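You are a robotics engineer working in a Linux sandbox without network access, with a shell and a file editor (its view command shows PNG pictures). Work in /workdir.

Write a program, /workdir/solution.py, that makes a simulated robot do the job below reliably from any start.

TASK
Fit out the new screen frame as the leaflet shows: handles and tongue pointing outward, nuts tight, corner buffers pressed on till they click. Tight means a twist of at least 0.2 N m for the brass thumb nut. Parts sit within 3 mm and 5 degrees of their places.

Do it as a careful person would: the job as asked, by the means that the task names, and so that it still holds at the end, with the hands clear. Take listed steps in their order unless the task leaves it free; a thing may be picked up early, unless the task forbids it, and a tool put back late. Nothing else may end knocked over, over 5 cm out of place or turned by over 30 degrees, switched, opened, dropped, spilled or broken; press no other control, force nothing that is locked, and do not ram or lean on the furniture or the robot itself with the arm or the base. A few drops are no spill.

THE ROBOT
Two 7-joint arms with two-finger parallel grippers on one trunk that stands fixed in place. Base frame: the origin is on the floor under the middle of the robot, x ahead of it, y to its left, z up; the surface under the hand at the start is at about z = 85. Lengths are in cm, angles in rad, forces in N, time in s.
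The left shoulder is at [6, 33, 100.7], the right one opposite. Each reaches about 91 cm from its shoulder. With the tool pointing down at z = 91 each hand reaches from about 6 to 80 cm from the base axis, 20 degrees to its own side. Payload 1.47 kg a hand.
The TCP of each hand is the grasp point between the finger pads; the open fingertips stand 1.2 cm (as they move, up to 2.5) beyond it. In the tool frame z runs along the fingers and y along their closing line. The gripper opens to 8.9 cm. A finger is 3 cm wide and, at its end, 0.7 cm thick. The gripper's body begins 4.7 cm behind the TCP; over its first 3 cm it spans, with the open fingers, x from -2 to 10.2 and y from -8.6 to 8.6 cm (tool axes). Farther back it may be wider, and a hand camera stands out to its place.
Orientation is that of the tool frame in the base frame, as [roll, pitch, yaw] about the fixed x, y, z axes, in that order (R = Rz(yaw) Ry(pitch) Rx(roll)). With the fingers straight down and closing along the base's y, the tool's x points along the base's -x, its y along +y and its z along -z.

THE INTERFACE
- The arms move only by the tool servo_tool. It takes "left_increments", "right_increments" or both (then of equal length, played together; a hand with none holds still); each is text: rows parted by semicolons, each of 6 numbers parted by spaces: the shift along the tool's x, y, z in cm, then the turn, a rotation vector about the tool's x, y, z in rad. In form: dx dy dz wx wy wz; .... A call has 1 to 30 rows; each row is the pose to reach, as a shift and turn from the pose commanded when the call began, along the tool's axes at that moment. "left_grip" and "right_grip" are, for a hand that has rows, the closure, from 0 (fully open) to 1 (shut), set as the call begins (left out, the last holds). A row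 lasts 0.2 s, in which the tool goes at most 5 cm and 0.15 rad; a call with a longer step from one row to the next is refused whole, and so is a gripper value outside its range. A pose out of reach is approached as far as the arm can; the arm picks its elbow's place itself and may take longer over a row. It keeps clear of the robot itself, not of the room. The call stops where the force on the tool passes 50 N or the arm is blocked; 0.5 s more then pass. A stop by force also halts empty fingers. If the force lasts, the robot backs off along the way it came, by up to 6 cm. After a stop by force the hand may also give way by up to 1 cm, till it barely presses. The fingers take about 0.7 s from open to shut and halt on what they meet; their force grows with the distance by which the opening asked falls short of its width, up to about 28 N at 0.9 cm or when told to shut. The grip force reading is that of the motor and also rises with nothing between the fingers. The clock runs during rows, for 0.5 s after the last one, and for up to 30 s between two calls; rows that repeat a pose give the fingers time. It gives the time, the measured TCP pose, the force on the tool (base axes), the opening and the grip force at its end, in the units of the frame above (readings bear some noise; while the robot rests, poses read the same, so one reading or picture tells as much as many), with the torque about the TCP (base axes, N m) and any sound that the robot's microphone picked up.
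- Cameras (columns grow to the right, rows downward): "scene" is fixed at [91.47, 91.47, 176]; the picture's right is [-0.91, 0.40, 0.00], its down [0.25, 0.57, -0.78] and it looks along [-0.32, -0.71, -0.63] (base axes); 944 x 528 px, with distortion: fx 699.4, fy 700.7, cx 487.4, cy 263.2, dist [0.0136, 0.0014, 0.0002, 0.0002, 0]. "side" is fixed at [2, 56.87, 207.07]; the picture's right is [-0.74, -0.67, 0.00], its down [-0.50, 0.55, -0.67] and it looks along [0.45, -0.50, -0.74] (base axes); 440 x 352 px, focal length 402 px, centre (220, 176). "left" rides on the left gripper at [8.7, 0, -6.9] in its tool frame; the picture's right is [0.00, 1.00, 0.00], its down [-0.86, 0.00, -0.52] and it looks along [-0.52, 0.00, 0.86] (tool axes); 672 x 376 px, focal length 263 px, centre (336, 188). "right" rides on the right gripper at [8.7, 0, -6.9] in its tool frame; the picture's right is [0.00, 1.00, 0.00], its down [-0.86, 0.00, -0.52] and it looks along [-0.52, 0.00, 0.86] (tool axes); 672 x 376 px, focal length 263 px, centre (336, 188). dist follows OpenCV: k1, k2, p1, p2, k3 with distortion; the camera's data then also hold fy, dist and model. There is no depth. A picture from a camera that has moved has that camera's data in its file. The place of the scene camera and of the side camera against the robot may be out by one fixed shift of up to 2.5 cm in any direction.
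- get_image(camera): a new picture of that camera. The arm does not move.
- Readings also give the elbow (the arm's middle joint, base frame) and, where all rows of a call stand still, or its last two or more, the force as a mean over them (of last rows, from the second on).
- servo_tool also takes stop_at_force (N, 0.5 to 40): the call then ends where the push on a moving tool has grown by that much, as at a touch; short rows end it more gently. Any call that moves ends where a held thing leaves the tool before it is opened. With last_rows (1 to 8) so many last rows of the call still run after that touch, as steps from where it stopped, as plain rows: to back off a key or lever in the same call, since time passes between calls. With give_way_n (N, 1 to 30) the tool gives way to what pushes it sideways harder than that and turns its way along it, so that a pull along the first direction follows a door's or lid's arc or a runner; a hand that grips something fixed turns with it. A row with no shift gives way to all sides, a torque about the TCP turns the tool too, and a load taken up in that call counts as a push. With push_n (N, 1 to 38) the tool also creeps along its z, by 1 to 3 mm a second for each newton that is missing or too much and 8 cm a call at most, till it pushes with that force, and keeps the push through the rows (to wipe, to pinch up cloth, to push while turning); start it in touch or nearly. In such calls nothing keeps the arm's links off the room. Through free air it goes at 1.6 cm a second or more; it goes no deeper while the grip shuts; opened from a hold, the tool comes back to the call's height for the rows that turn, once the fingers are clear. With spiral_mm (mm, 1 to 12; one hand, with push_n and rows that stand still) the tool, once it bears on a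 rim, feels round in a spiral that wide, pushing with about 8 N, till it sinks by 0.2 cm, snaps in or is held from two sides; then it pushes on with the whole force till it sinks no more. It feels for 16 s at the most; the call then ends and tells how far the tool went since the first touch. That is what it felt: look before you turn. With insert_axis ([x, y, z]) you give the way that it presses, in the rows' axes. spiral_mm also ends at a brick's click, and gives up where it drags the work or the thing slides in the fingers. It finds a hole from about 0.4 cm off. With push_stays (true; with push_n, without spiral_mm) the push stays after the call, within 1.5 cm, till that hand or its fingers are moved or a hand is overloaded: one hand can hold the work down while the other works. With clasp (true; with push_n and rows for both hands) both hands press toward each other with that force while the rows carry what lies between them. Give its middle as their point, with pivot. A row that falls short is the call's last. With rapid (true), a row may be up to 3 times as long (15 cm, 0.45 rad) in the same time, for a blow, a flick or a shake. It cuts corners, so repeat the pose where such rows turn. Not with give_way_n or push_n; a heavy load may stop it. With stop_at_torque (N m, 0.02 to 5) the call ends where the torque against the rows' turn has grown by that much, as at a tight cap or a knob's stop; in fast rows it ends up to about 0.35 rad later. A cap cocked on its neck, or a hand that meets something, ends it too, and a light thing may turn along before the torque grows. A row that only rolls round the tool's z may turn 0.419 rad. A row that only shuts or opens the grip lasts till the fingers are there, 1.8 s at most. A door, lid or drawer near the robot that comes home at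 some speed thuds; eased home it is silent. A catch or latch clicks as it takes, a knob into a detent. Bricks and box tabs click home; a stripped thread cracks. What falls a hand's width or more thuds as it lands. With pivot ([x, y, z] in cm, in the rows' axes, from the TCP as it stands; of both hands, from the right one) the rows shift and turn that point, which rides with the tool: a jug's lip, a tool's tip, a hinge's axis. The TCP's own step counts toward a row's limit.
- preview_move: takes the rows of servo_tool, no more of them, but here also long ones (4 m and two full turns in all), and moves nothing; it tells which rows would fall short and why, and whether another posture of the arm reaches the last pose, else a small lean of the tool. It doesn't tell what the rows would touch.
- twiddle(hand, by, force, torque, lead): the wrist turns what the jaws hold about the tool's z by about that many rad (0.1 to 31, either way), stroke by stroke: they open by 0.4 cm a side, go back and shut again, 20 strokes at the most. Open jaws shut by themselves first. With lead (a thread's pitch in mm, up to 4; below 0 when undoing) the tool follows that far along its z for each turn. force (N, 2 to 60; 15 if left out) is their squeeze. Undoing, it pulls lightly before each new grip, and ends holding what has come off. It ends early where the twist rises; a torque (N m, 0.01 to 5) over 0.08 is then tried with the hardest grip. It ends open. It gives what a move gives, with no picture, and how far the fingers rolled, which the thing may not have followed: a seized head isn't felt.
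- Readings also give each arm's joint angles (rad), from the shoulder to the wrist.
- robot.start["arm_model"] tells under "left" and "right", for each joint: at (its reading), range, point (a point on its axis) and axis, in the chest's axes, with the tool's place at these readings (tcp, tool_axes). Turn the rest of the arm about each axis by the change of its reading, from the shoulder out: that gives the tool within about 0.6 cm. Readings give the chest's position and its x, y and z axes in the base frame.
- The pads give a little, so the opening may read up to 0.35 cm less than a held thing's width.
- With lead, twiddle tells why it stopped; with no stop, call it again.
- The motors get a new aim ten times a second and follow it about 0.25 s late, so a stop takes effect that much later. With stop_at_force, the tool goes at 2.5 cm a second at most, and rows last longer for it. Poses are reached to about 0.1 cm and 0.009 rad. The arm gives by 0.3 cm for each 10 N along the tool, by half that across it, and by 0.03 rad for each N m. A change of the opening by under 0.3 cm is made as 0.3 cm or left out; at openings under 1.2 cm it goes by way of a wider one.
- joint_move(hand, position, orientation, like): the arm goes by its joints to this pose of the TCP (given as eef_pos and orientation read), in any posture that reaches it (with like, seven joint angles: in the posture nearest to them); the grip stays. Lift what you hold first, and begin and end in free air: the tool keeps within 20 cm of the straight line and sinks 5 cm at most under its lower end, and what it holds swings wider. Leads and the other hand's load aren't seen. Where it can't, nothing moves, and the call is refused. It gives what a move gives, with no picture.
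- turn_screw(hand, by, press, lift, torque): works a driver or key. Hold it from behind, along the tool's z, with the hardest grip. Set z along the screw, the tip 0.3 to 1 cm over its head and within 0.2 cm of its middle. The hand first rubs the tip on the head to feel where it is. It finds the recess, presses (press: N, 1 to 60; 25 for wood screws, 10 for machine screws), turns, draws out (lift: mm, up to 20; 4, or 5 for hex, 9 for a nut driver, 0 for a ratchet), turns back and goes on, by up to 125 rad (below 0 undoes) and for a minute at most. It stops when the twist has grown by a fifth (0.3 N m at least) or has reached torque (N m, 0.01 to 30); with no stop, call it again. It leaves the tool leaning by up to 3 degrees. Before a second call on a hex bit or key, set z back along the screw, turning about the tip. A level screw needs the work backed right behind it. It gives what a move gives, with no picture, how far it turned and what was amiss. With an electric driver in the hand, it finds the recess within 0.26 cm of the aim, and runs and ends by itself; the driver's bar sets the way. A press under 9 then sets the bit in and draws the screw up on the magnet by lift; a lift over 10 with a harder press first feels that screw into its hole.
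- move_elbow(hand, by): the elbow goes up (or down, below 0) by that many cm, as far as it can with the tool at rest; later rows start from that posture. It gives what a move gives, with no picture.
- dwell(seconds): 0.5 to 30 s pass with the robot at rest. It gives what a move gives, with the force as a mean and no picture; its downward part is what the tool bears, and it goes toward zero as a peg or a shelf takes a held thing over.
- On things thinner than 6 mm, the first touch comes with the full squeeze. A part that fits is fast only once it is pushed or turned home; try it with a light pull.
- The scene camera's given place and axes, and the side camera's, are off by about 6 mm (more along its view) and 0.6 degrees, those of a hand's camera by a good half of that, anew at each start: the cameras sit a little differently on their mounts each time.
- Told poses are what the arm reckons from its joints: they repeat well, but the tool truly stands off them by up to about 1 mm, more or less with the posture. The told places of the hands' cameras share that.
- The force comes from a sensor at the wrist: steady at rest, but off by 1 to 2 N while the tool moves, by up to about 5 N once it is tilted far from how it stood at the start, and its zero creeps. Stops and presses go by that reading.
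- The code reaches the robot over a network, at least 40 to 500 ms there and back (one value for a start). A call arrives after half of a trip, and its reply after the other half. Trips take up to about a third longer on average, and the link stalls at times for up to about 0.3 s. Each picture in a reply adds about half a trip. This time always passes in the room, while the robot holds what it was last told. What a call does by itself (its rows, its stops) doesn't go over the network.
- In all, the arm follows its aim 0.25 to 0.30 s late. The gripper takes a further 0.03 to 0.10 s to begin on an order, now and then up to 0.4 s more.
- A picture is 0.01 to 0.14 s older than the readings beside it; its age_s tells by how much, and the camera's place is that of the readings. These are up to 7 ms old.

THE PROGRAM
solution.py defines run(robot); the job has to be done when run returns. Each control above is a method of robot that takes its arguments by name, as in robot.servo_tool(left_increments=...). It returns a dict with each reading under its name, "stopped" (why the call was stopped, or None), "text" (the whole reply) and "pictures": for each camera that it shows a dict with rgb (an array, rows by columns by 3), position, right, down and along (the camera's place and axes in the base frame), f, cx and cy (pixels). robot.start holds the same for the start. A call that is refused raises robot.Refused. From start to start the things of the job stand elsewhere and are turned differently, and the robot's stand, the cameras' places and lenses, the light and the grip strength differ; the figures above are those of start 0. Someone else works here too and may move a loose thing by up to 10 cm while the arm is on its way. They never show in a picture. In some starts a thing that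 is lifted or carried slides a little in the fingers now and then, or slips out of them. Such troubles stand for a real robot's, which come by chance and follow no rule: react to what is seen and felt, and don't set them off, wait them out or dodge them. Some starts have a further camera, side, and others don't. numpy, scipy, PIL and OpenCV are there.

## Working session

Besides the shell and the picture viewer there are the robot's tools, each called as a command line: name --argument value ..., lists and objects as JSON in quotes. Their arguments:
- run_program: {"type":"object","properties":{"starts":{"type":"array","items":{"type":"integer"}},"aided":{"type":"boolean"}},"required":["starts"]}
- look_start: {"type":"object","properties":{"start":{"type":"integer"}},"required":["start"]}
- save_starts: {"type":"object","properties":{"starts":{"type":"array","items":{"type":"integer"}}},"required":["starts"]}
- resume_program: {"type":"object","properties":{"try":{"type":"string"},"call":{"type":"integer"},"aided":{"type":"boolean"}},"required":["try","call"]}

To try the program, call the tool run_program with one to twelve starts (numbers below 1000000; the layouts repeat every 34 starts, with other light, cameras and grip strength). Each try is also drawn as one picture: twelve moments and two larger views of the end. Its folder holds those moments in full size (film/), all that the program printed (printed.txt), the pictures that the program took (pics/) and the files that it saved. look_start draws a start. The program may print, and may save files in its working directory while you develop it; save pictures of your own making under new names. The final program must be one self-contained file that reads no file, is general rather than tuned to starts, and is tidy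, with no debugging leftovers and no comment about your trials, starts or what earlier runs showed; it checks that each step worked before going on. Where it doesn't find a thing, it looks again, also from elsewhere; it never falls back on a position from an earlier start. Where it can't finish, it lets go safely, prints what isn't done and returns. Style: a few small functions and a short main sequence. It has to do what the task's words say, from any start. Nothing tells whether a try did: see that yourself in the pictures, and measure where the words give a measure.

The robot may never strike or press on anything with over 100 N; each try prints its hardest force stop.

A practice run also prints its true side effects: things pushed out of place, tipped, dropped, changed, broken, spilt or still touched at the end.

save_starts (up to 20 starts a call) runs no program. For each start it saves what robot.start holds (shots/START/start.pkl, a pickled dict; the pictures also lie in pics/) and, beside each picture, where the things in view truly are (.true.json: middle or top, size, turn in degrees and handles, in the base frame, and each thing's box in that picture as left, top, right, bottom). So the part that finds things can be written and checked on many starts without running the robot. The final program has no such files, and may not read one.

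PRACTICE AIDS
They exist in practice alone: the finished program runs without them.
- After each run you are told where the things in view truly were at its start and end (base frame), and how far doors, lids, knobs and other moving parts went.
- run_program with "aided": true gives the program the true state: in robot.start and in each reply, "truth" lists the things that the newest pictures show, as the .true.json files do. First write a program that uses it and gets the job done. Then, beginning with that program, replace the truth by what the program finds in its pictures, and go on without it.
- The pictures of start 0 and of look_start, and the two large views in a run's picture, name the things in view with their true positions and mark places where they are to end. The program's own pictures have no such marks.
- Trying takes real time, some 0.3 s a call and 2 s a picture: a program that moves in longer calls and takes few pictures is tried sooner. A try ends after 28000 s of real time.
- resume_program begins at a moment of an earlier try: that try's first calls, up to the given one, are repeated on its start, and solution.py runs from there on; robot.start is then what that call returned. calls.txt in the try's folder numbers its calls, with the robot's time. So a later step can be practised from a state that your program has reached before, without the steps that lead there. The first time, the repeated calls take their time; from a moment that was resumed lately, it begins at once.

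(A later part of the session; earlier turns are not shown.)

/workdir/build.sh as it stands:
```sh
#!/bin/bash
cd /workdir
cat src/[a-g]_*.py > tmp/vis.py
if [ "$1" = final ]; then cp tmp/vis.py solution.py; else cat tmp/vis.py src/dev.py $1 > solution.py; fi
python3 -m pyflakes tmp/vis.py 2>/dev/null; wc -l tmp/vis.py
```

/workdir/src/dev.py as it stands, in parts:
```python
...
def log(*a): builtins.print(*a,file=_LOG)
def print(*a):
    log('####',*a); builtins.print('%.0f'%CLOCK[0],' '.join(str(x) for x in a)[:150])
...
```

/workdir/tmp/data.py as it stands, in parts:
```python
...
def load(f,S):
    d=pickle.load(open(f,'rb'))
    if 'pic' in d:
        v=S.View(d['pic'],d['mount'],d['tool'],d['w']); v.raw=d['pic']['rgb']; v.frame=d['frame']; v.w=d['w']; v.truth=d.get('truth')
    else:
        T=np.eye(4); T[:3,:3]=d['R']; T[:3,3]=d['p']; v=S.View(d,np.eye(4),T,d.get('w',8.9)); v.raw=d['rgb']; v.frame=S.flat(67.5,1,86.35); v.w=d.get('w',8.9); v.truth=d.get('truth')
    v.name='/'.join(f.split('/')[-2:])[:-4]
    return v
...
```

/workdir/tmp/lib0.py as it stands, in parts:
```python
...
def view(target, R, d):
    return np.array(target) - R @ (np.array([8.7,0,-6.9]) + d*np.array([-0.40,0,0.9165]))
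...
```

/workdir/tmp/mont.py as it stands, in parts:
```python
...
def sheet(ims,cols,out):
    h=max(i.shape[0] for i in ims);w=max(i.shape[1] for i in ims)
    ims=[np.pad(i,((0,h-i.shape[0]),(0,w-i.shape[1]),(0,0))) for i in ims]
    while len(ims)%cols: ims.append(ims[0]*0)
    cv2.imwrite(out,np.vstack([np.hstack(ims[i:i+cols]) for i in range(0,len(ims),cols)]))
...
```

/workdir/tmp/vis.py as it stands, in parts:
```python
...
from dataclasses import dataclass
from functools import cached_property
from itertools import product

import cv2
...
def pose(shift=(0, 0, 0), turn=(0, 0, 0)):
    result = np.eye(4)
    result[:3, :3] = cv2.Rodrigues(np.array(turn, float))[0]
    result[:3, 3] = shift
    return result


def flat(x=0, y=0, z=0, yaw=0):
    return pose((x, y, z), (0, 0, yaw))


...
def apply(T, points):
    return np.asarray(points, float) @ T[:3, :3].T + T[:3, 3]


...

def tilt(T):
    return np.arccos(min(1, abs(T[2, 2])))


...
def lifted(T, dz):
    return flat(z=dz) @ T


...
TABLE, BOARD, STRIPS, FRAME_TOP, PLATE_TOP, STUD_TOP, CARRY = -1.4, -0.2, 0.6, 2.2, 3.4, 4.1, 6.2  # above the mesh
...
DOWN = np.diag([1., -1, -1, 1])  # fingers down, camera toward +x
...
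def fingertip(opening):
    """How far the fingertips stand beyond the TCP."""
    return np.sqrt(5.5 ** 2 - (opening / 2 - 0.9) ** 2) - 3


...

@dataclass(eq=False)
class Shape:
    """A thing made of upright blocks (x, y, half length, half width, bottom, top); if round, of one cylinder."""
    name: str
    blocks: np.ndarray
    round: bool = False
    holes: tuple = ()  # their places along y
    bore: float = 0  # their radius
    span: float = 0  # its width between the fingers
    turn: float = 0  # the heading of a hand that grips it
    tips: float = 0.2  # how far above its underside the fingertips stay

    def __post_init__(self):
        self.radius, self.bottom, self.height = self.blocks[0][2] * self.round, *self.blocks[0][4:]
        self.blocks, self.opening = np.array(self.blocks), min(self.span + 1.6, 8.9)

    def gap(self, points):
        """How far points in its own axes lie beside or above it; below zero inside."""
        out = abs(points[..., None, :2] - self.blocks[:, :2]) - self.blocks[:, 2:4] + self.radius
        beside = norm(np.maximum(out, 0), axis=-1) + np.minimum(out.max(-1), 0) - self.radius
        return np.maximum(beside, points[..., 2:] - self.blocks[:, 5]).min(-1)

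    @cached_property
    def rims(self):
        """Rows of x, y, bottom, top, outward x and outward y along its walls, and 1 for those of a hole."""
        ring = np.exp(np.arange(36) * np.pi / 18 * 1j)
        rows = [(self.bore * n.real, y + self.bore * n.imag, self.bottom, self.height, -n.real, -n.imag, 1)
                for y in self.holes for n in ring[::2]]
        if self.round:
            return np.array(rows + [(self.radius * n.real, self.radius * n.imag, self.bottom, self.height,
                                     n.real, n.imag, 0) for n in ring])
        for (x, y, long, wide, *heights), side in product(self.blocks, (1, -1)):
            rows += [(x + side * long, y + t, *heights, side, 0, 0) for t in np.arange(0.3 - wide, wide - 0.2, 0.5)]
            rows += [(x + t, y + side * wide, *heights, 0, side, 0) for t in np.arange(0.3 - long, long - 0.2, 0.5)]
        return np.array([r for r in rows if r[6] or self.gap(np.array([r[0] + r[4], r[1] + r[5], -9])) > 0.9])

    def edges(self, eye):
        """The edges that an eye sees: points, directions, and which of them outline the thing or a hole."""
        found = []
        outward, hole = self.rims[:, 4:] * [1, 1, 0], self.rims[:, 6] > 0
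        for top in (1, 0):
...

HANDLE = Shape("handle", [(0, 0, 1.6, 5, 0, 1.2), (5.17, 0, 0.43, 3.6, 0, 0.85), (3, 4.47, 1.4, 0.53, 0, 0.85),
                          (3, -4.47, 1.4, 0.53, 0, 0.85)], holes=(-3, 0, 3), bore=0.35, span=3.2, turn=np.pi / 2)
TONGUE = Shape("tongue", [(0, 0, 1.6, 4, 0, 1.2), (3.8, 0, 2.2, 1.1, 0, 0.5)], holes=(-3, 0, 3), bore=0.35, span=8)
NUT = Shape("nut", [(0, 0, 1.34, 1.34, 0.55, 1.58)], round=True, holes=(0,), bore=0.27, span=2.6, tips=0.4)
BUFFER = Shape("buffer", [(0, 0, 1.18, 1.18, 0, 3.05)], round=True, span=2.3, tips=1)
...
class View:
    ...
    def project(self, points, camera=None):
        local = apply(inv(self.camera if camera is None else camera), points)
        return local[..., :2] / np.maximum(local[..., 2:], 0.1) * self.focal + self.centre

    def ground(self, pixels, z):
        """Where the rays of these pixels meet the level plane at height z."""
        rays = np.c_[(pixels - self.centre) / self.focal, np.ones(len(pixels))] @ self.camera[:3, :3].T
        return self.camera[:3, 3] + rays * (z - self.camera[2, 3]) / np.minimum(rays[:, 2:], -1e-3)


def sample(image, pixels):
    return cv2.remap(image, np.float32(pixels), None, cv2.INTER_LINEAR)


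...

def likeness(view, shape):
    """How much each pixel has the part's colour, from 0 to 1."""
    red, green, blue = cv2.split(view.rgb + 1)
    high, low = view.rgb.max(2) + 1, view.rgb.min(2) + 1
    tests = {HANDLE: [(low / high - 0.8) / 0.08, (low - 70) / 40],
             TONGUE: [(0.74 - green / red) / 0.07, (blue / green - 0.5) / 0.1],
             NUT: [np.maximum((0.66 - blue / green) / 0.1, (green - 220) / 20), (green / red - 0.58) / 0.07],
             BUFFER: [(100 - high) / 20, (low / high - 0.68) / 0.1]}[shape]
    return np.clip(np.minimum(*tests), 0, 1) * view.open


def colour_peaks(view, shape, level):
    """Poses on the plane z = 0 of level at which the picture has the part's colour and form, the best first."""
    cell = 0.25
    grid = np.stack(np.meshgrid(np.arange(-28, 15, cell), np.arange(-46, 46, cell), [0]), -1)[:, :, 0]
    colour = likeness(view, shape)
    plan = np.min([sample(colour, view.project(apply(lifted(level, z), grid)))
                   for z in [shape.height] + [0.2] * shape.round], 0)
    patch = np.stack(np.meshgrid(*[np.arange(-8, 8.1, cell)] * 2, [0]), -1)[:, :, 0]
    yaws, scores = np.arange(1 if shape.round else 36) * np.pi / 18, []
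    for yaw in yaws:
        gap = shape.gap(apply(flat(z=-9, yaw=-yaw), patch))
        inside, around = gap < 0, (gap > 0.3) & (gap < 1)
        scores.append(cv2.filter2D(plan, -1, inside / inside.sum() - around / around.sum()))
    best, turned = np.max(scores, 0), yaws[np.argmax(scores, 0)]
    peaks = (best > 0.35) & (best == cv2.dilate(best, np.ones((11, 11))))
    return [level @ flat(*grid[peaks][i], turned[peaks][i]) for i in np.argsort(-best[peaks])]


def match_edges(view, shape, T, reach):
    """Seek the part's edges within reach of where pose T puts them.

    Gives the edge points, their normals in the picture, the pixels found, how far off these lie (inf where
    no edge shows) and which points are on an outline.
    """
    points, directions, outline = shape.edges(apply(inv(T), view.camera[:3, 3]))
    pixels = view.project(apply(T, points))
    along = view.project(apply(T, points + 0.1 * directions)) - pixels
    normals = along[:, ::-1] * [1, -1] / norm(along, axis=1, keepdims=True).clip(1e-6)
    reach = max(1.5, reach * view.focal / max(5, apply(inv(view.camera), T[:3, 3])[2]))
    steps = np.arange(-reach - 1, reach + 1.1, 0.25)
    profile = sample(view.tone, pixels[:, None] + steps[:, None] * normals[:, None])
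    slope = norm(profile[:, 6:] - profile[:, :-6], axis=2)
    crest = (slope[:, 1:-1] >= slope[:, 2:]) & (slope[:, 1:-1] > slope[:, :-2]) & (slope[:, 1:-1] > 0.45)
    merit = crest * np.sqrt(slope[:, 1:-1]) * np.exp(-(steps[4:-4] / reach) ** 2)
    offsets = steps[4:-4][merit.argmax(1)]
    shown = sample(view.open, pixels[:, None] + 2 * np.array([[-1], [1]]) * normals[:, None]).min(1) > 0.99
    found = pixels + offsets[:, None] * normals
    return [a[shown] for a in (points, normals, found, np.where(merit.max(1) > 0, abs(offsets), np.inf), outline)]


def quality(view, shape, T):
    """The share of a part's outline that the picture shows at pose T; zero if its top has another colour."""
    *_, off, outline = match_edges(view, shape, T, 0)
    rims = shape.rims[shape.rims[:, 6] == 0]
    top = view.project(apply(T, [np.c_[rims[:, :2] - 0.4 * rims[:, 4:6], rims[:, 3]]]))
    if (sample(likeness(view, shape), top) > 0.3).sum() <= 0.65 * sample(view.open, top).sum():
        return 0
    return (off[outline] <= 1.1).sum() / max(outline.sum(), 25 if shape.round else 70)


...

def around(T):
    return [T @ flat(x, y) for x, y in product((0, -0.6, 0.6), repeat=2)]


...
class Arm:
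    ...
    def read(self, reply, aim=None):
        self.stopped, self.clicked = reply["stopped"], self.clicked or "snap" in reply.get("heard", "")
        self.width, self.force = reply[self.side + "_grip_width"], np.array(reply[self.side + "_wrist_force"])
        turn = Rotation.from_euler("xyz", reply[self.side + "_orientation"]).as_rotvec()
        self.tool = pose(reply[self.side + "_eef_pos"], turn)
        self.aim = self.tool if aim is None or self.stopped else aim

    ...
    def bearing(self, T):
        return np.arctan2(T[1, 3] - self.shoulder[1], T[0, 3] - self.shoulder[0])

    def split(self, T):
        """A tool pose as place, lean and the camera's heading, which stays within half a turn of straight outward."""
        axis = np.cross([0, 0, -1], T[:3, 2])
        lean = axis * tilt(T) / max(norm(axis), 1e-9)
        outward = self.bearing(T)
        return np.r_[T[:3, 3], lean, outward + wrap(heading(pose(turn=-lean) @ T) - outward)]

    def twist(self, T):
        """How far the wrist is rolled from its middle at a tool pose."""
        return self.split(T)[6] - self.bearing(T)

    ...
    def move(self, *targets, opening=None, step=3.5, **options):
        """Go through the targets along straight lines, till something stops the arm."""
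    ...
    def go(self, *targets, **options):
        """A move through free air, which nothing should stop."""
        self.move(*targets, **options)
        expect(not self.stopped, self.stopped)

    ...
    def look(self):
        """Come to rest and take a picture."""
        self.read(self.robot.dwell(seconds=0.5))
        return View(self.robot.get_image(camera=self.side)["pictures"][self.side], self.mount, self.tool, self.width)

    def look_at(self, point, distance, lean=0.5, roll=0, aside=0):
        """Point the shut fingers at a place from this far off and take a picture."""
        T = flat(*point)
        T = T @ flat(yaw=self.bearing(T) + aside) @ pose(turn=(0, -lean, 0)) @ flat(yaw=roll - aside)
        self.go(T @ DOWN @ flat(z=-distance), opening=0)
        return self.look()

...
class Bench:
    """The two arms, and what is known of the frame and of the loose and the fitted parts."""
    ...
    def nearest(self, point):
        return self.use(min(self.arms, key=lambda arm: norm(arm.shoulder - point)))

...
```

View /workdir/tmp/m.png

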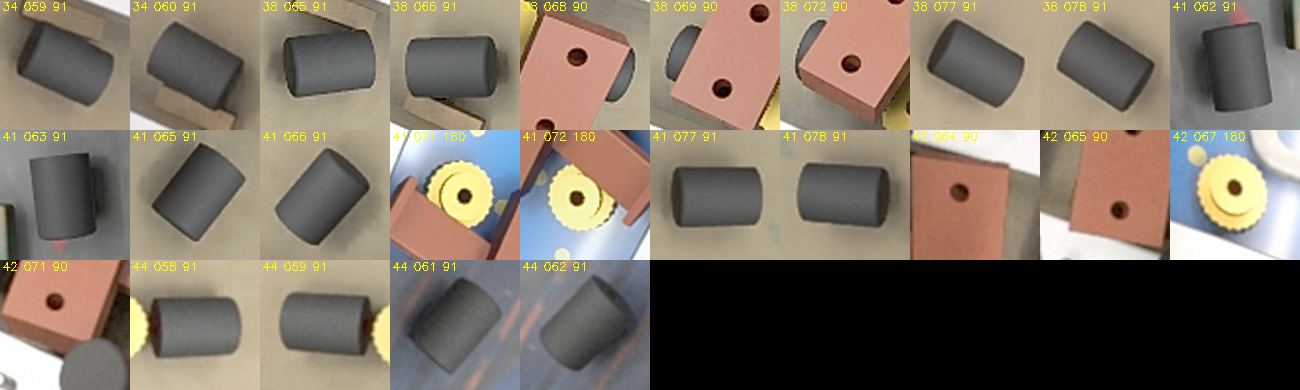

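```bash
cd /workdir && python3 - <<'EOF'
import sys,glob,pickle; sys.path.insert(0,'tmp')
import vis as S, data, mont, numpy as np, cv2
ims=[]
for f in sorted(glob.glob('runs/022_*/v*look_at.pkl')):
    v=data.load(f,S)
    for t in v.truth:
        if 'buffer' in t['name'] and t['tilt']>4:
            c=np.array(t['centre']); loc=S.apply(np.linalg.inv(v.camera),c); px=v.project(c)
            ray=(c-v.camera[:3,3]); ray/=np.linalg.norm(ray)
            if loc[2]<30 and abs(px[0]-336)<300 and 20<px[1]<230 and abs(ray[2])<0.87:
                r=2.3*v.focal/loc[2]; k=160/(2*r); M=np.array([[k,0,80-k*px[0]],[0,k,80-k*px[1]]])
                im=cv2.warpAffine(np.uint8(np.clip(v.raw[:,:,::-1]*3.5,0,255)),M,(160,160),flags=cv2.INTER_CUBIC)
                cv2.putText(im,'%s %s %d'%(f[14:16],f[18:21],t['yaw']),(2,10),0,0.38,(0,0,255),1); ims.append((loc[2],im))
ims.sort(key=lambda a:a[0])
print(len(ims)); mont.sheet([i for _,i in ims[:24]],8,'tmp/m.png')
EOF
grep -c . runs/022_start38/calls.txt; tail -4 runs/022_start38/calls.txt
```

```text
22
305
302 532.8 s servo_tool
303 535.0 s servo_tool
304 536.2 s dwell
305 536.5 s get_image
```

View /workdir/tmp/m.png

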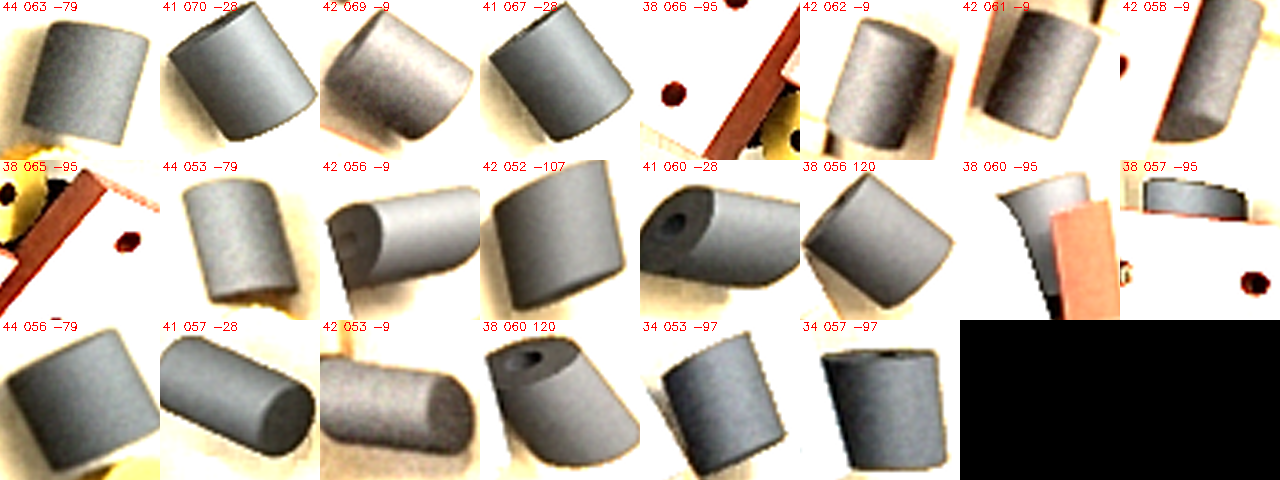

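```bash
cd /workdir && cp -r src tmp/src_v1 && python3 - <<'EOF'
p='src/a_geometry.py'; s=open(p).read()
s=s.replace("from functools import cached_property\nfrom itertools import product\n","from functools import cached_property, lru_cache\nfrom itertools import permutations, product\n")
s=s.replace('''def tilt(T):
    return np.arccos(min(1, abs(T[2, 2])))
''','''def tipped(angle):
    """A turn that tips the z axis toward +x."""
    return pose(turn=(0, angle, 0))


def tilt(T):
    return np.arccos(np.clip(T[2, 2], -1, 1))
''')
open(p,'w').write(s)

p='src/b_things.py'; s=open(p).read()
i=s.index('@dataclass(eq=False)'); j=s.index('HANDLE = Shape(')
s=s[:i]+'''@dataclass(eq=False)
class Shape:
    """A thing made of upright blocks (x, y, half length, half width, bottom, top), or if round, of cylinders."""
    name: str
    blocks: np.ndarray
    round: bool = False
    holes: tuple = ()  # their places along y
    bore: float = 0  # their radius
    span: float = 0  # its width between the fingers
    turn: float = 0  # the heading of a hand that grips it
    tips: float = 0.2  # how far above its underside the fingertips stay

    def __post_init__(self):
        self.blocks = np.array(self.blocks)
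        self.height, self.opening = self.blocks[0, 5], min(self.span + 1.6, 8.9)

    def gap(self, points):
        """How far points in its own axes lie outside it; below zero inside."""
        radius, z = self.blocks[:, 2] * self.round, points[..., 2:]
        out = abs(points[..., None, :2] - self.blocks[:, :2]) - self.blocks[:, 2:4] + radius[:, None]
        beside = norm(np.maximum(out, 0), axis=-1) + np.minimum(out.max(-1), 0) - radius
        return np.maximum(beside, np.maximum(z - self.blocks[:, 5], self.blocks[:, 4] - z)).min(-1)

    @cached_property
    def rims(self):
        """Rows of x, y, bottom, top, outward x and outward y along its walls, and 1 for those of a hole."""
        ring, rows = np.exp(np.arange(36) * np.pi / 18 * 1j), []
        for x, y, long, wide, *heights in self.blocks:
            if self.round:
                rows += [(long * n.real, long * n.imag, *heights, n.real, n.imag, 0) for n in ring]
            for side in () if self.round else (1, -1):
                rows += [(x + side * long, y + t, *heights, side, 0, 0) for t in np.arange(0.3 - wide, wide - 0.2, 0.5)]
                rows += [(x + t, y + side * wide, *heights, 0, side, 0) for t in np.arange(0.3 - long, long - 0.2, 0.5)]
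        rows = [r for r in rows if self.gap(np.array([r[0] + r[4], r[1] + r[5], r[2] + 0.1])) > 0.4]
        return np.array(rows + [(self.bore * n.real, y + self.bore * n.imag, 0, self.height, -n.real, -n.imag, 1)
                                for y in self.holes for n in ring[::2]])

    def extent(self, T):
        """The heights of its lowest and its highest point at pose T."""
        heights = apply(T, np.r_[self.rims[:, [0, 1, 2]], self.rims[:, [0, 1, 3]]])[:, 2]
        return heights.min(), heights.max()

    def edges(self, eye):
        """The edges that an eye sees: points, directions, and which of them outline the thing or a hole."""
        found = []
        outward, hole = self.rims[:, 4:] * [1, 1, 0], self.rims[:, 6] > 0
        for top in (1, 0):
            points = self.rims[:, [0, 1, 2 + top]]
            face = (eye[2] > points[:, 2]) == top
            wall = (((eye - points) * outward).sum(1) > 0) & ~hole
            found.append(np.c_[points, np.cross(outward, [0, 0, 1]), face != wall, hole][face | wall])
        if self.round and norm(eye[:2]) > 4:
            radius, _, bottom, top = self.blocks[0, 2:]
            angles = np.arctan2(eye[1], eye[0]) + np.arccos(radius / norm(eye[:2])) * np.array([1, -1])
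            found.append([(radius * np.cos(a), radius * np.sin(a), z, 0, 0, 1, 1, 0)
                          for a in angles for z in np.arange(bottom + 0.2, top - 0.1, 0.3)])
        found = np.vstack(found)
        ray = (eye - found[:, :3]) / norm(eye - found[:, :3], axis=1, keepdims=True)
        solid = self.gap(found[:, :3] + np.array([0.4, 0.8, 1.4, -0.4, -0.8, -1.4])[:, None, None] * ray) < -0.04
        seen = ~solid[:3].any(0)
        outline = (found[:, 6] > 0) & ~solid[3:].any(0) | (found[:, 7] > 0)
        return found[seen, :3], found[seen, 3:6], outline[seen]

    def tool(self, ground, lean):
        """The tool pose that grips it on a pose on the ground, leaning back by this much."""
        return ground @ flat(z=self.tips + 1.5 * abs(np.sin(lean))) @ tipped(-lean) @ DOWN @ flat(z=-fingertip(self.span))

    @cached_property
    def grips(self):
        """Tool poses, in its own axes, that grip it; the first ones are upright, the rest lean."""
        leans = np.radians([0, 10, 20, 30, 40] if self.round else [0, *range(-15, 0, 5), *range(5, 40, 5)])
        turns = [0] if self.round else [self.turn, self.turn + np.pi]
        return [self.tool(flat(yaw=turn), lean) for lean in leans for turn in turns]


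'''+s[j:]
s=s.replace('''NUT = Shape("nut", [(0, 0, 1.34, 1.34, 0.55, 1.58)], round=True, holes=(0,), bore=0.27, span=2.6, tips=0.4)''',
'''NUT = Shape("nut", [(0, 0, 1.34, 1.34, 0.55, 1.58), (0, 0, 0.9, 0.9, 0, 0.55)], round=True, holes=(0,), bore=0.27,
            span=2.6, tips=0.4)''')
open(p,'w').write(s)

p='src/d_parts.py'; s=open(p).read()
s=s.replace("def likeness(view, shape):","@lru_cache(8)\ndef likeness(view, shape):")
i=s.index('def colour_peaks'); j=s.index('def match_edges')
s=s[:i]+'''def postures(shape, middle):
    """Poses of a round part about this middle: upright, upside down, and tipped over in every direction."""
    turns = [(0, 0), (0, np.pi), *product(np.arange(18) * np.pi / 9, (np.pi / 2, 0.9))]
    return [flat(*middle, yaw) @ tipped(tip) @ flat(z=-shape.height / 2) for yaw, tip in turns]


def blob_guesses(view, shape, frame):
    """For each patch that has a round part's colour and size, the poses that the part may have there."""
    cell = 0.2
    grid = apply(frame, np.stack(np.meshgrid(np.arange(-45, 25, cell), np.arange(-55, 55, cell), [1]), -1)[:, :, 0])
    radius = np.hypot(*np.mgrid[-15:16, -15:16]) * cell
    inside, around = radius < 1.4, radius > 2.2
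    score = cv2.filter2D(sample(likeness(view, shape), view.project(grid)), -1,
                         inside / inside.sum() - around / around.sum())
    score = cv2.GaussianBlur(score, (0, 0), 2)
    peaks = (score > 0.3) & (score == cv2.dilate(score, np.ones((13, 13))))
    return [postures(shape, middle) for middle in grid[peaks][np.argsort(-score[peaks])[:12]]]


def hole_guesses(view, shape, frame):
    """For each row of three holes in a plate's colour, the poses that the plate may have there."""
    dark = cv2.morphologyEx(view.tone[..., 0], cv2.MORPH_BLACKHAT, np.ones((17, 17)))
    within = cv2.morphologyEx(likeness(view, shape), cv2.MORPH_CLOSE, np.ones((17, 17))) > 0.5
    mask = within & (dark > np.maximum(2, 0.5 * cv2.dilate(dark, np.ones((9, 9)))))
    _, _, boxes, holes = cv2.connectedComponentsWithStats(np.uint8(mask))
    holes = holes[(boxes[:, 4] > 5) & (boxes[:, 2:4].max(1) < 17)]
    eye, groups = view.camera[:3, 3], []
    for a, b in combinations(holes, 2):
        if 25 < norm(a - b) < 125 and norm(holes - (a + b) / 2, axis=1).min() < 1.5 + 0.05 * norm(a - b):
            rays, poses = view.rays(np.array([a, b])), []
            for ratio, way, roll in product(np.exp(np.linspace(-0.24, 0.24, 13)), (1, -1), np.arange(24) * np.pi / 12):
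                ends = rays * [[1], [ratio]] * 6 / norm(ratio * rays[1] - rays[0])
                y = way * (ends[1] - ends[0]) / 6
                T = flat(*eye + ends.mean(0), np.arctan2(-y[0], y[1])) @ pose(turn=(np.arcsin(y[2]), 0, 0)) @ tipped(roll)
                poses.append(T @ flat(z=-shape.height * (T[:3, 2] @ rays[0] < 0)))
            groups.append([T for T in poses if TABLE - 1 < shape.extent(T)[0] - frame[2, 3] < PLATE_TOP + 1])
    return groups


'''+s[j:]
i=s.index('def quality'); j=s.index('def around')
s=s[:i]+'''def colour_share(view, shape, T):
    """The share of a part's top that has its colour in the picture at pose T."""
    rims = shape.rims[shape.rims[:, 6] == 0]
    top = view.project(apply(T, [np.c_[rims[:, :2] - 0.4 * rims[:, 4:6], rims[:, 3]]]))
    return (sample(likeness(view, shape), top) > 0.3).sum() / max(sample(view.open, top).sum(), 10)


def quality(view, shape, T, reach=0):
    """The share of a part's outline that the picture shows at pose T; zero if the colour there is another."""
    if colour_share(view, shape, T) < 0.65:
        return 0
    *_, off, outline = match_edges(view, shape, T, reach)
    return np.exp(-(off[outline] / (1.3 + 8 * reach)) ** 4).sum() / max(outline.sum(), 25 if shape.round else 70)


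def fit(view, shape, guess, play):
    """Fit a part's edges to the picture near a guess, which may be out by play: sideways, in height and in tilt."""
    spread = np.array([play[0], play[0], play[1], play[2], play[2], 0.2])

    def moved(x):
        return pose(guess[:3, 3] + x[:3], x[3:]) @ pose(-guess[:3, 3]) @ guess

    x = np.zeros(6)
    for reach in (0.5, 0.3, 0.2, 0.12, 0.07):
        points, normals, found, off, _ = match_edges(view, shape, moved(x), reach)
        if np.isfinite(off).sum() < 12:
            return guess

        def errors(x):
            miss = ((view.project(apply(moved(x), points)) - found) * normals).sum(1)
            miss = miss[np.isfinite(off)] / (0.5 + 4 * reach)
            return np.r_[np.sign(miss) * np.sqrt(np.log1p(miss ** 2)), x / spread]

        x = least_squares(errors, x, x_scale=spread, max_nfev=12).x
    return moved(x)


def locate(view, shape, guesses, play, least=0.7):
    """The pose of the part that matches the picture best near one of the guesses, or None."""
    rough = np.array([quality(view, shape, T, 0.35) for T in guesses])
    poses = [fit(view, shape, guesses[i], play) for i in np.argsort(-rough)[:6] if rough[i] > 0.3]
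    match, T = max(((quality(view, shape, T), T) for T in poses), key=lambda pair: pair[0], default=(0, None))
    return T if match > least else None


'''+s[j:]
open(p,'w').write(s)
p='src/a_geometry.py'; s=open(p).read()
s=s.replace("permutations, product","combinations, product"); open(p,'w').write(s)
p='src/c_view.py'; s=open(p).read()
s=s.replace('''    def ground(self, pixels, z):
        """Where the rays of these pixels meet the level plane at height z."""
        rays = np.c_[(pixels - self.centre) / self.focal, np.ones(len(pixels))] @ self.camera[:3, :3].T
''','''    def rays(self, pixels):
        rays = np.c_[(pixels - self.centre) / self.focal, np.ones(len(pixels))] @ self.camera[:3, :3].T
        return rays / norm(rays, axis=1, keepdims=True)

    def ground(self, pixels, z):
        """Where the rays of these pixels meet the level plane at height z."""
        rays = self.rays(pixels)
''')
open(p,'w').write(s)
EOF
./build.sh
cat > tmp/t_search.py <<'EOF'
import sys,glob,pickle,time,collections; sys.path.insert(0,'tmp')
import vis as S, data, mont, numpy as np, cv2
from multiprocessing import Pool
np.set_printoptions(precision=2,suppress=True,linewidth=200)
MID={S.HANDLE:(2,0,0.6),S.TONGUE:(2.2,0,0.6),S.NUT:(0,0,0.8),S.BUFFER:(0,0,1.6)}
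SH={s.name:s for s in MID}
def job(f):
    v=data.load(f,S); out=[]
    if v.frame is None or np.allclose(v.camera,v.told): return out
    for sh in [SH[n] for n in sys.argv[1].split(',')]:
        t0=time.time()
        tr=[t for t in v.truth if sh.name in t['name'] and 'centre' in t]
        found=[]
        for g in (S.blob_guesses if sh.round else S.hole_guesses)(v,sh,v.frame):
            T=S.locate(v,sh,g,(1,1,0.15),0.5)
            if T is not None: found.append((S.quality(v,sh,T),T))
        used=set()
        for t in tr:
            c=np.array(t['centre']); px=v.project(c)
            ok=40<px[0]<632 and 30<px[1]<346 and v.open[max(0,int(px[1])-15):int(px[1])+15,int(px[0])-15:int(px[0])+15].min()>0
            near=[(q,i) for i,(q,T) in enumerate(found) if np.linalg.norm(v.project(S.apply(T,MID[sh]))-px)<(12 if sh.round else 30)]
            used|={i for q,i in near}
            if near:
                q,i=max(near); T=found[i][1]
                out.append((f,sh.name,'hit',q,t['tilt'],np.degrees(S.tilt(T)),np.linalg.norm(S.apply(T,MID[sh])-c),T,ok))
            elif ok: out.append((f,sh.name,'miss',0,t['tilt'],0,0,S.flat(*c),ok))
        for i,(q,T) in enumerate(found):
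            if i not in used: out.append((f,sh.name,'false',q,0,np.degrees(S.tilt(T)),0,T,True))
        out.append((f,sh.name,'time',time.time()-t0,0,0,0,None,True))
    return out
if __name__=='__main__':
    fs=[f for pat in sys.argv[2:] for f in sorted(glob.glob(pat))]
    with Pool(2) as p: res=sum(p.map(job,fs),[])
    pickle.dump(res,open('tmp/res.pkl','wb'))
    for n in sys.argv[1].split(','):
        r=[x for x in res if x[1]==n]
        print(n,'time max %.1f'%max(x[3] for x in r if x[2]=='time'),'false q',np.sort([x[3] for x in r if x[2]=='false'])[::-1][:12])
        for lo,hi in ((0,4),(5,60),(61,120),(121,180)):
            c=[x for x in r if x[2] in('hit','miss') and lo<=x[4]<=hi and x[8]]
            if not c: continue
            h=[x for x in c if x[3]>0.7]; good=[x for x in h if abs(x[4]-x[5])<15]
            print('  tilt',lo,hi,'n',len(c),'hits',len(h),'right tilt',len(good),'q',np.percentile([x[3] for x in good] or [0],[10,50]),'pos err',np.percentile([x[6] for x in good] or [0],[50,90,100]),'wrong',[(round(x[3],2),round(x[5])) for x in h if abs(x[4]-x[5])>=15][:8])
EOF
time python3 tmp/t_search.py handle,tongue,nut,buffer 'runs/022_start3[48]/v*look_at.pkl' 'runs/022_start4[14]/v*look_at.pkl'
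```

```text
817 tmp/vis.py
handle time max 39.0 false q [0.98 0.93 0.87 0.86 0.85 0.84 0.84 0.83 0.83 0.82 0.82 0.82]
  tilt 0 4 n 41 hits 36 right tilt 30 q [0.76 0.88] pos err [0.18 0.32 0.62] wrong [(np.float64(0.84), 174), (np.float64(0.91), 176), (np.float64(0.8), 176), (np.float64(0.72), 170), (np.float64(0.75), 173), (np.float64(0.8), 178)]
  tilt 5 60 n 51 hits 47 right tilt 39 q [0.84 0.89] pos err [0.13 0.3  0.73] wrong [(np.float64(0.89), 161), (np.float64(0.72), 139), (np.float64(0.76), 163), (np.float64(0.83), 170), (np.float64(0.81), 168), (np.float64(0.73), 158), (np.float64(0.81), 165), (np.float64(0.74), 161)]
tongue time max 1.4 false q [0.59 0.58 0.52]
  tilt 0 4 n 4 hits 4 right tilt 4 q [0.75 0.88] pos err [0.31 0.48 0.53] wrong []
  tilt 5 60 n 35 hits 31 right tilt 28 q [0.89 0.96] pos err [0.2  0.56 0.78] wrong [(np.float64(0.91), 146), (np.float64(0.91), 142), (np.float64(0.87), 158)]
  tilt 121 180 n 10 hits 9 right tilt 6 q [0.77 0.86] pos err [0.14 0.3  0.37] wrong [(np.float64(0.75), 12), (np.float64(0.95), 7), (np.float64(0.92), 7)]
nut time max 2.7 false q [0.89 0.86 0.81 0.8  0.79 0.78 0.76 0.75 0.74 0.74 0.73 0.73]
  tilt 0 4 n 131 hits 112 right tilt 41 q [0.93 0.97] pos err [0.21 0.76 1.4 ] wrong [(np.float64(0.98), 169), (np.float64(0.73), 91), (np.float64(0.96), 164), (np.float64(0.72), 179), (np.float64(0.71), 95), (np.float64(0.75), 50), (np.float64(0.83), 171), (np.float64(0.91), 176)]
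  tilt 121 180 n 15 hits 9 right tilt 7 q [0.81 0.89] pos err [0.26 0.43 0.55] wrong [(np.float64(0.7), 75), (np.float64(0.73), 87)]
buffer time max 3.1 false q [0.78 0.77 0.77 0.76 0.76 0.76 0.76 0.75 0.75 0.75 0.75 0.75]
  tilt 0 4 n 62 hits 36 right tilt 15 q [0.93 1.  ] pos err [0.28 0.94 1.14] wrong [(np.float64(1.0), 180), (np.float64(1.0), 178), (np.float64(1.0), 180), (np.float64(0.7), 42), (np.float64(0.95), 180), (np.float64(1.0), 180), (np.float64(0.9), 88), (np.float64(0.71), 85)]
  tilt 61 120 n 87 hits 65 right tilt 41 q [0.9  0.97] pos err [0.5  0.96 1.16] wrong [(np.float64(0.7), 48), (np.float64(0.9), 53), (np.float64(0.93), 60), (np.float64(0.89), 35), (np.float64(0.86), 44), (np.float64(0.9), 64), (np.float64(0.98), 53), (np.float64(0.97), 55)]
real	9m18.896s
user	16m48.501s
sys	0m1.259s
```

```bash
cd /workdir && cp tmp/vis.py tmp/vis_new.py && cat > tmp/mk_insp.py <<'EOF'
import re,glob
items={}
for s in (34,38,41,42,44):
    L=[]
    for l in open('runs/022_start%d/log.txt'%s):
        m=re.match(r'FINAL (.*) \((.*)\) (\S+) (\S+)',l)
        if m:
            c=eval(m.group(2))
            if int(m.group(4))>4 or abs(c[2]-87)>0.9 or 'nut' in m.group(1): L.append(c)
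    items[s]=L
    print(s,len(L),[l for l in open('runs/022_start%d/calls.txt'%s)][-2].strip())
src='''
ITEMS=%r
def run(robot):
    robot.start.setdefault('arm_model',{'left':{'point':[[6,33,0]]},'right':{'point':[[6,-33,0]]}})
    robot.start.setdefault('chest position',[0,0,100.7])
    key={413:34,536:38,571:41,451:42,425:44}
    s=key[min(key,key=lambda k:abs(k-robot.start['time_s']))]
    bench=Bench(robot)
    for c in ITEMS[s][::-1]:
        c=np.array(c); arm=bench.nearest(c)
        lean=np.clip((norm(c[:2]-arm.shoulder[:2])-62)/25,0,0.6)
        log('ITEM',c,lean)
        for roll in sorted((-2.4,-0.8,0.8,2.4),reverse=bool(arm.twist(arm.aim)>0)):
            try:
                T=flat(*c); T=T@flat(yaw=arm.bearing(T))@tipped(-lean)@flat(yaw=roll)@DOWN@flat(z=-9)
                arm.go(T,opening=0); arm.look()
            except Setback as e: log('x',e)
        arm.move(lifted(arm.aim,3))
'''%items
open('tmp/x_insp.py','w').write(src)
EOF
python3 tmp/mk_insp.py; 
# the old, working library with the experiment appended
(cat tmp/src_v1/[a-g]_*.py; echo 'def tipped(a): return pose(turn=(0,a,0))'; cat tmp/src_v1/dev.py tmp/x_insp.py) > solution.py; python3 -m pyflakes solution.py | head
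```

```text
34 8 275 413.6 s dwell
38 10 304 536.2 s dwell
41 9 304 571.4 s dwell
42 7 277 452.1 s dwell
44 8 272 425.7 s dwell
python3.13: No module named pyflakes
```

resume_program --try "022_start41" --call 304 --aided true

```text
start 41: the program ran to its end; ended at 777 s after 122 calls; force stops 0; side effects: none; picture: runs/023_start41/film.png
truly, at the start (base frame, cm): screen handle middle [74.0, 32.5, 87.6], turned -90.0 degrees; screen handle middle [74.0, 22.2, 87.6], turned -90.0 degrees; register tongue middle [75.8, -25.0, 86.8], turned 180.0 degrees; brass thumb nut middle [67.0, -19.0, 87.0], turned -90.0 degrees; brass thumb nut middle [67.0, -25.0, 87.0], turned -90.0 degrees; brass thumb nut middle [67.0, -31.0, 87.0], turned -90.0 degrees; corner buffer middle [61.0, 34.5, 87.8], turned -90.0 degrees; corner buffer middle [61.0, -19.0, 87.8], turned -90.0 degrees; corner buffer middle [61.0, -25.0, 87.8], turned -90.0 degrees; corner buffer middle [61.0, -31.0, 87.8], turned -90.0 degrees; front panel of the first station middle [42.7, -68.2, 85.0], its own corners [[38.8, -52.5, 85.0], [38.4, -82.5, 85.0], [49.0, -84.9, 85.0], [50.2, -53.1, 85.0]], 100% lying open; first near register stop middle [19.2, -69.6, 84.3], slid to 0.0 (shut -4.0, open 4.0); middle panel of the first station middle [58.9, -69.7, 85.0], its own corners [[55.0, -54.2, 85.0], [54.7, -84.0, 85.0], [65.1, -86.0, 85.0], [66.4, -55.0, 85.0]], 100% lying open; screen parts board middle [65.0, 1.0, 86.0], turned -90.0 degrees; new screen frame middle [67.5, 1.0, 88.3], turned -90.0 degrees
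truly, at the end (base frame, cm): screen handle middle [69.9, 4.0, 87.0], turned -87.0 degrees; screen handle middle [68.8, 18.3, 88.5], turned 180.0 degrees; register tongue middle [63.9, -6.5, 88.7], turned 169.0 degrees; brass thumb nut middle [67.1, -14.3, 87.0], turned -88.0 degrees; brass thumb nut middle [62.8, -4.5, 87.2], turned -21.0 degrees; brass thumb nut middle [55.1, 0.0, 87.0], turned -71.0 degrees; corner buffer middle [57.8, 23.2, 87.4], turned -103.0 degrees; corner buffer middle [46.5, -35.3, 86.2], turned 2.0 degrees; corner buffer middle [70.5, -2.5, 88.0], turned -72.0 degrees; corner buffer middle [71.9, -16.7, 87.4], turned -28.0 degrees; small squeegee middle [53.7, 57.0, 88.4], turned -90.0 degrees; front panel of the first station middle [42.7, -68.2, 85.0], its own corners [[38.8, -52.5, 85.0], [38.4, -82.5, 85.0], [49.0, -84.9, 85.0], [50.2, -53.1, 85.0]], 100% lying open; middle panel of the first station middle [58.9, -69.7, 85.0], its own corners [[55.0, -54.2, 85.0], [54.7, -84.0, 85.0], [65.1, -86.0, 85.0], [66.4, -55.0, 85.0]], 100% lying open; screen parts board middle [65.0, 1.0, 86.0], turned -90.0 degrees; new screen frame middle [67.5, 1.0, 88.3], turned -90.0 degrees; sample screen middle [72.5, 57.0, 86.3], turned -90.0 degrees
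truly, parts that move: first near register stop slides from -40 (shut) to 40 (open) mm: 0 at the start, 0 to 0 on the way, 0 at the end
```

resume_program --try "022_start42" --call 277 --aided true

```text
start 42: the program ran to its end; ended at 594 s after 97 calls; force stops 0; side effects: none; picture: runs/024_start42/film.png
truly, at the start (base frame, cm): screen handle middle [74.0, 32.5, 87.6], turned -90.0 degrees; screen handle middle [74.0, 22.2, 87.6], turned -90.0 degrees; register tongue middle [75.8, -25.0, 86.8], turned 180.0 degrees; brass thumb nut middle [67.0, -19.0, 87.0], turned -90.0 degrees; brass thumb nut middle [67.0, -25.0, 87.0], turned -90.0 degrees; brass thumb nut middle [67.0, -31.0, 87.0], turned -90.0 degrees; corner buffer middle [61.0, 34.5, 87.8], turned -90.0 degrees; corner buffer middle [61.0, -19.0, 87.8], turned -90.0 degrees; corner buffer middle [61.0, -25.0, 87.8], turned -90.0 degrees; corner buffer middle [61.0, -31.0, 87.8], turned -90.0 degrees; small squeegee middle [53.7, 57.0, 88.4], turned -90.0 degrees; front panel of the first station middle [42.7, -68.2, 85.0], its own corners [[38.8, -52.5, 85.0], [38.4, -82.5, 85.0], [49.0, -84.9, 85.0], [50.2, -53.1, 85.0]], 100% lying open; first near wing screw middle [18.8, -69.6, 87.5], turned to 0.0 degrees (shut 0.0, open 180.0); first near register stop middle [19.2, -69.6, 84.3], slid to 0.0 (shut -4.0, open 4.0); middle panel of the first station middle [58.9, -69.7, 85.0], its own corners [[55.0, -54.2, 85.0], [54.7, -84.0, 85.0], [65.1, -86.0, 85.0], [66.4, -55.0, 85.0]], 100% lying open
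truly, at the end (base frame, cm): screen handle middle [69.1, -1.3, 87.0], turned -87.0 degrees; screen handle middle [73.5, 22.7, 87.6], turned -91.0 degrees; register tongue middle [67.6, -16.3, 88.0], turned -174.0 degrees; brass thumb nut middle [69.9, -13.2, 87.4], turned 0.0 degrees; brass thumb nut middle [64.3, -6.6, 87.2], turned -113.0 degrees; brass thumb nut middle [55.0, 1.2, 87.0], turned -61.0 degrees; corner buffer middle [54.1, 31.7, 87.8], turned -89.0 degrees; corner buffer middle [55.9, -26.7, 87.4], turned -107.0 degrees; corner buffer middle [66.1, -11.6, 90.2], turned -129.0 degrees; corner buffer middle [74.3, -15.0, 87.4], turned -9.0 degrees; small squeegee middle [53.7, 57.0, 88.4], turned -90.0 degrees; new screen frame middle [67.5, 1.0, 88.3], turned -90.0 degrees; screen parts board middle [65.0, 1.0, 86.0], turned -90.0 degrees; fabric panel middle [97.0, -24.2, 85.0], its own corners [[82.7, -28.9, 85.0], [111.5, -27.9, 85.0], [111.2, -16.9, 85.0], [82.3, -17.9, 85.0]], 100% lying open; sample screen middle [72.5, 57.0, 86.3], turned -90.0 degrees
truly, parts that move: first near wing screw turns from 0 (shut) to 180 (open) degrees: 0 at the start, 0 to 0 on the way, 0 at the end; first near register stop slides from -40 (shut) to 40 (open) mm: 0 at the start, 0 to 0 on the way, 0 at the end
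```

resume_program --try "022_start38" --call 304 --aided true

```text
start 38: the program ran to its end; ended at 742 s after 134 calls; force stops 0; side effects: none; picture: runs/025_start38/film.png
truly, at the start (base frame, cm): screen handle middle [74.0, 32.5, 87.6], turned -90.0 degrees; screen handle middle [74.0, 22.2, 87.6], turned -90.0 degrees; register tongue middle [75.8, -25.0, 86.8], turned 180.0 degrees; brass thumb nut middle [67.0, -19.0, 87.0], turned -90.0 degrees; brass thumb nut middle [67.0, -25.0, 87.0], turned -90.0 degrees; brass thumb nut middle [67.0, -31.0, 87.0], turned -90.0 degrees; corner buffer middle [61.0, 34.5, 87.8], turned -90.0 degrees; corner buffer middle [61.0, -19.0, 87.8], turned -90.0 degrees; corner buffer middle [61.0, -25.0, 87.8], turned -90.0 degrees; corner buffer middle [61.0, -31.0, 87.8], turned -90.0 degrees; front panel of the first station middle [42.7, -68.2, 85.0], its own corners [[38.8, -52.5, 85.0], [38.4, -82.5, 85.0], [49.0, -84.9, 85.0], [50.2, -53.1, 85.0]], 100% lying open; first near register stop middle [19.2, -69.6, 84.3], slid to 0.0 (shut -4.0, open 4.0); middle panel of the first station middle [58.9, -69.7, 85.0], its own corners [[55.0, -54.2, 85.0], [54.7, -84.0, 85.0], [65.1, -86.0, 85.0], [66.4, -55.0, 85.0]], 100% lying open; screen parts board middle [65.0, 1.0, 86.0], turned -90.0 degrees; new screen frame middle [67.5, 1.0, 88.3], turned -90.0 degrees
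truly, at the end (base frame, cm): screen handle middle [67.7, -7.7, 89.2], turned -85.0 degrees; screen handle middle [69.0, 18.4, 88.5], turned -173.0 degrees; register tongue middle [67.3, -17.0, 88.2], turned 175.0 degrees; brass thumb nut middle [67.5, -14.4, 87.0], turned -85.0 degrees; brass thumb nut middle [59.7, -3.3, 89.4], turned -66.0 degrees; brass thumb nut middle [56.7, -4.6, 89.4], turned -60.0 degrees; corner buffer middle [59.9, 29.5, 87.4], turned 58.0 degrees; corner buffer middle [57.3, -14.8, 87.4], turned 120.0 degrees; corner buffer middle [76.0, 10.8, 90.2], turned -61.0 degrees; corner buffer middle [70.9, -14.8, 87.4], turned -95.0 degrees; new screen frame middle [67.5, 1.0, 88.3], turned -90.0 degrees; screen parts board middle [65.0, 1.0, 86.0], turned -90.0 degrees; small squeegee middle [53.7, 57.0, 88.4], turned -90.0 degrees; fabric panel middle [97.0, -24.2, 85.0], its own corners [[82.7, -28.9, 85.0], [111.5, -27.9, 85.0], [111.2, -16.9, 85.0], [82.3, -17.9, 85.0]], 100% lying open; screen leaflet middle [96.7, 5.7, 98.3], turned -87.0 degrees; sample screen middle [72.5, 57.0, 86.3], turned -90.0 degrees
truly, parts that move: first near register stop slides from -40 (shut) to 40 (open) mm: 0 at the start, 0 to 0 on the way, 0 at the end
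```

resume_program --try "022_start44" --call 272 --aided true

```text
start 44: the program ran to its end; ended at 571 s after 108 calls; force stops 0; side effects: none; picture: runs/026_start44/film.png
truly, at the start (base frame, cm): screen handle middle [74.0, 32.5, 87.6], turned -90.0 degrees; screen handle middle [74.0, 22.2, 87.6], turned -90.0 degrees; register tongue middle [75.8, -25.0, 86.8], turned 180.0 degrees; brass thumb nut middle [67.0, -19.0, 87.0], turned -90.0 degrees; brass thumb nut middle [67.0, -25.0, 87.0], turned -90.0 degrees; brass thumb nut middle [67.0, -31.0, 87.0], turned -90.0 degrees; corner buffer middle [61.0, 34.5, 87.8], turned -90.0 degrees; corner buffer middle [61.0, -19.0, 87.8], turned -90.0 degrees; corner buffer middle [61.0, -25.0, 87.8], turned -90.0 degrees; corner buffer middle [61.0, -31.0, 87.8], turned -90.0 degrees; front panel of the first station middle [42.7, -68.2, 85.0], its own corners [[38.8, -52.5, 85.0], [38.4, -82.5, 85.0], [49.0, -84.9, 85.0], [50.2, -53.1, 85.0]], 100% lying open; first near wing screw middle [18.8, -69.6, 87.5], turned to 0.0 degrees (shut 0.0, open 180.0); small squeegee middle [53.7, 57.0, 88.4], turned -90.0 degrees; first near register stop middle [19.2, -69.6, 84.3], slid to 0.0 (shut -4.0, open 4.0); middle panel of the first station middle [58.9, -69.7, 85.0], its own corners [[55.0, -54.2, 85.0], [54.7, -84.0, 85.0], [65.1, -86.0, 85.0], [66.4, -55.0, 85.0]], 100% lying open
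truly, at the end (base frame, cm): screen handle middle [70.6, 7.8, 89.2], turned -87.0 degrees; screen handle middle [67.3, 16.9, 88.5], turned 99.0 degrees; register tongue middle [67.1, -2.3, 87.0], turned 13.0 degrees; brass thumb nut middle [67.0, -19.0, 87.0], turned -90.0 degrees; brass thumb nut middle [63.9, -15.1, 87.0], turned -50.0 degrees; brass thumb nut middle [53.4, 4.2, 87.0], turned -50.0 degrees; corner buffer middle [59.8, 24.8, 87.8], turned -96.0 degrees; corner buffer middle [31.9, -15.9, 86.2], turned -11.0 degrees; corner buffer middle [61.0, -25.1, 87.8], turned -90.0 degrees; corner buffer middle [70.3, -18.5, 87.4], turned -79.0 degrees; new screen frame middle [67.5, 1.0, 88.3], turned -90.0 degrees; screen parts board middle [65.0, 1.0, 86.0], turned -90.0 degrees; small squeegee middle [53.7, 57.0, 88.4], turned -90.0 degrees; fabric panel middle [97.0, -24.2, 85.0], its own corners [[82.7, -28.9, 85.0], [111.5, -27.9, 85.0], [111.2, -16.9, 85.0], [82.3, -17.9, 85.0]], 100% lying open; screen leaflet middle [96.4, 5.4, 98.3], turned -85.0 degrees; dotted fabric panel middle [90.5, -53.3, 85.0], its own corners [[83.9, -39.5, 85.0], [83.7, -66.7, 85.0], [94.7, -67.2, 85.0], [94.7, -40.1, 85.0]], 100% lying open
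truly, parts that move: first near wing screw turns from 0 (shut) to 180 (open) degrees: 0 at the start, 0 to 0 on the way, 0 at the end; first near register stop slides from -40 (shut) to 40 (open) mm: 0 at the start, 0 to 0 on the way, 0 at the end
```

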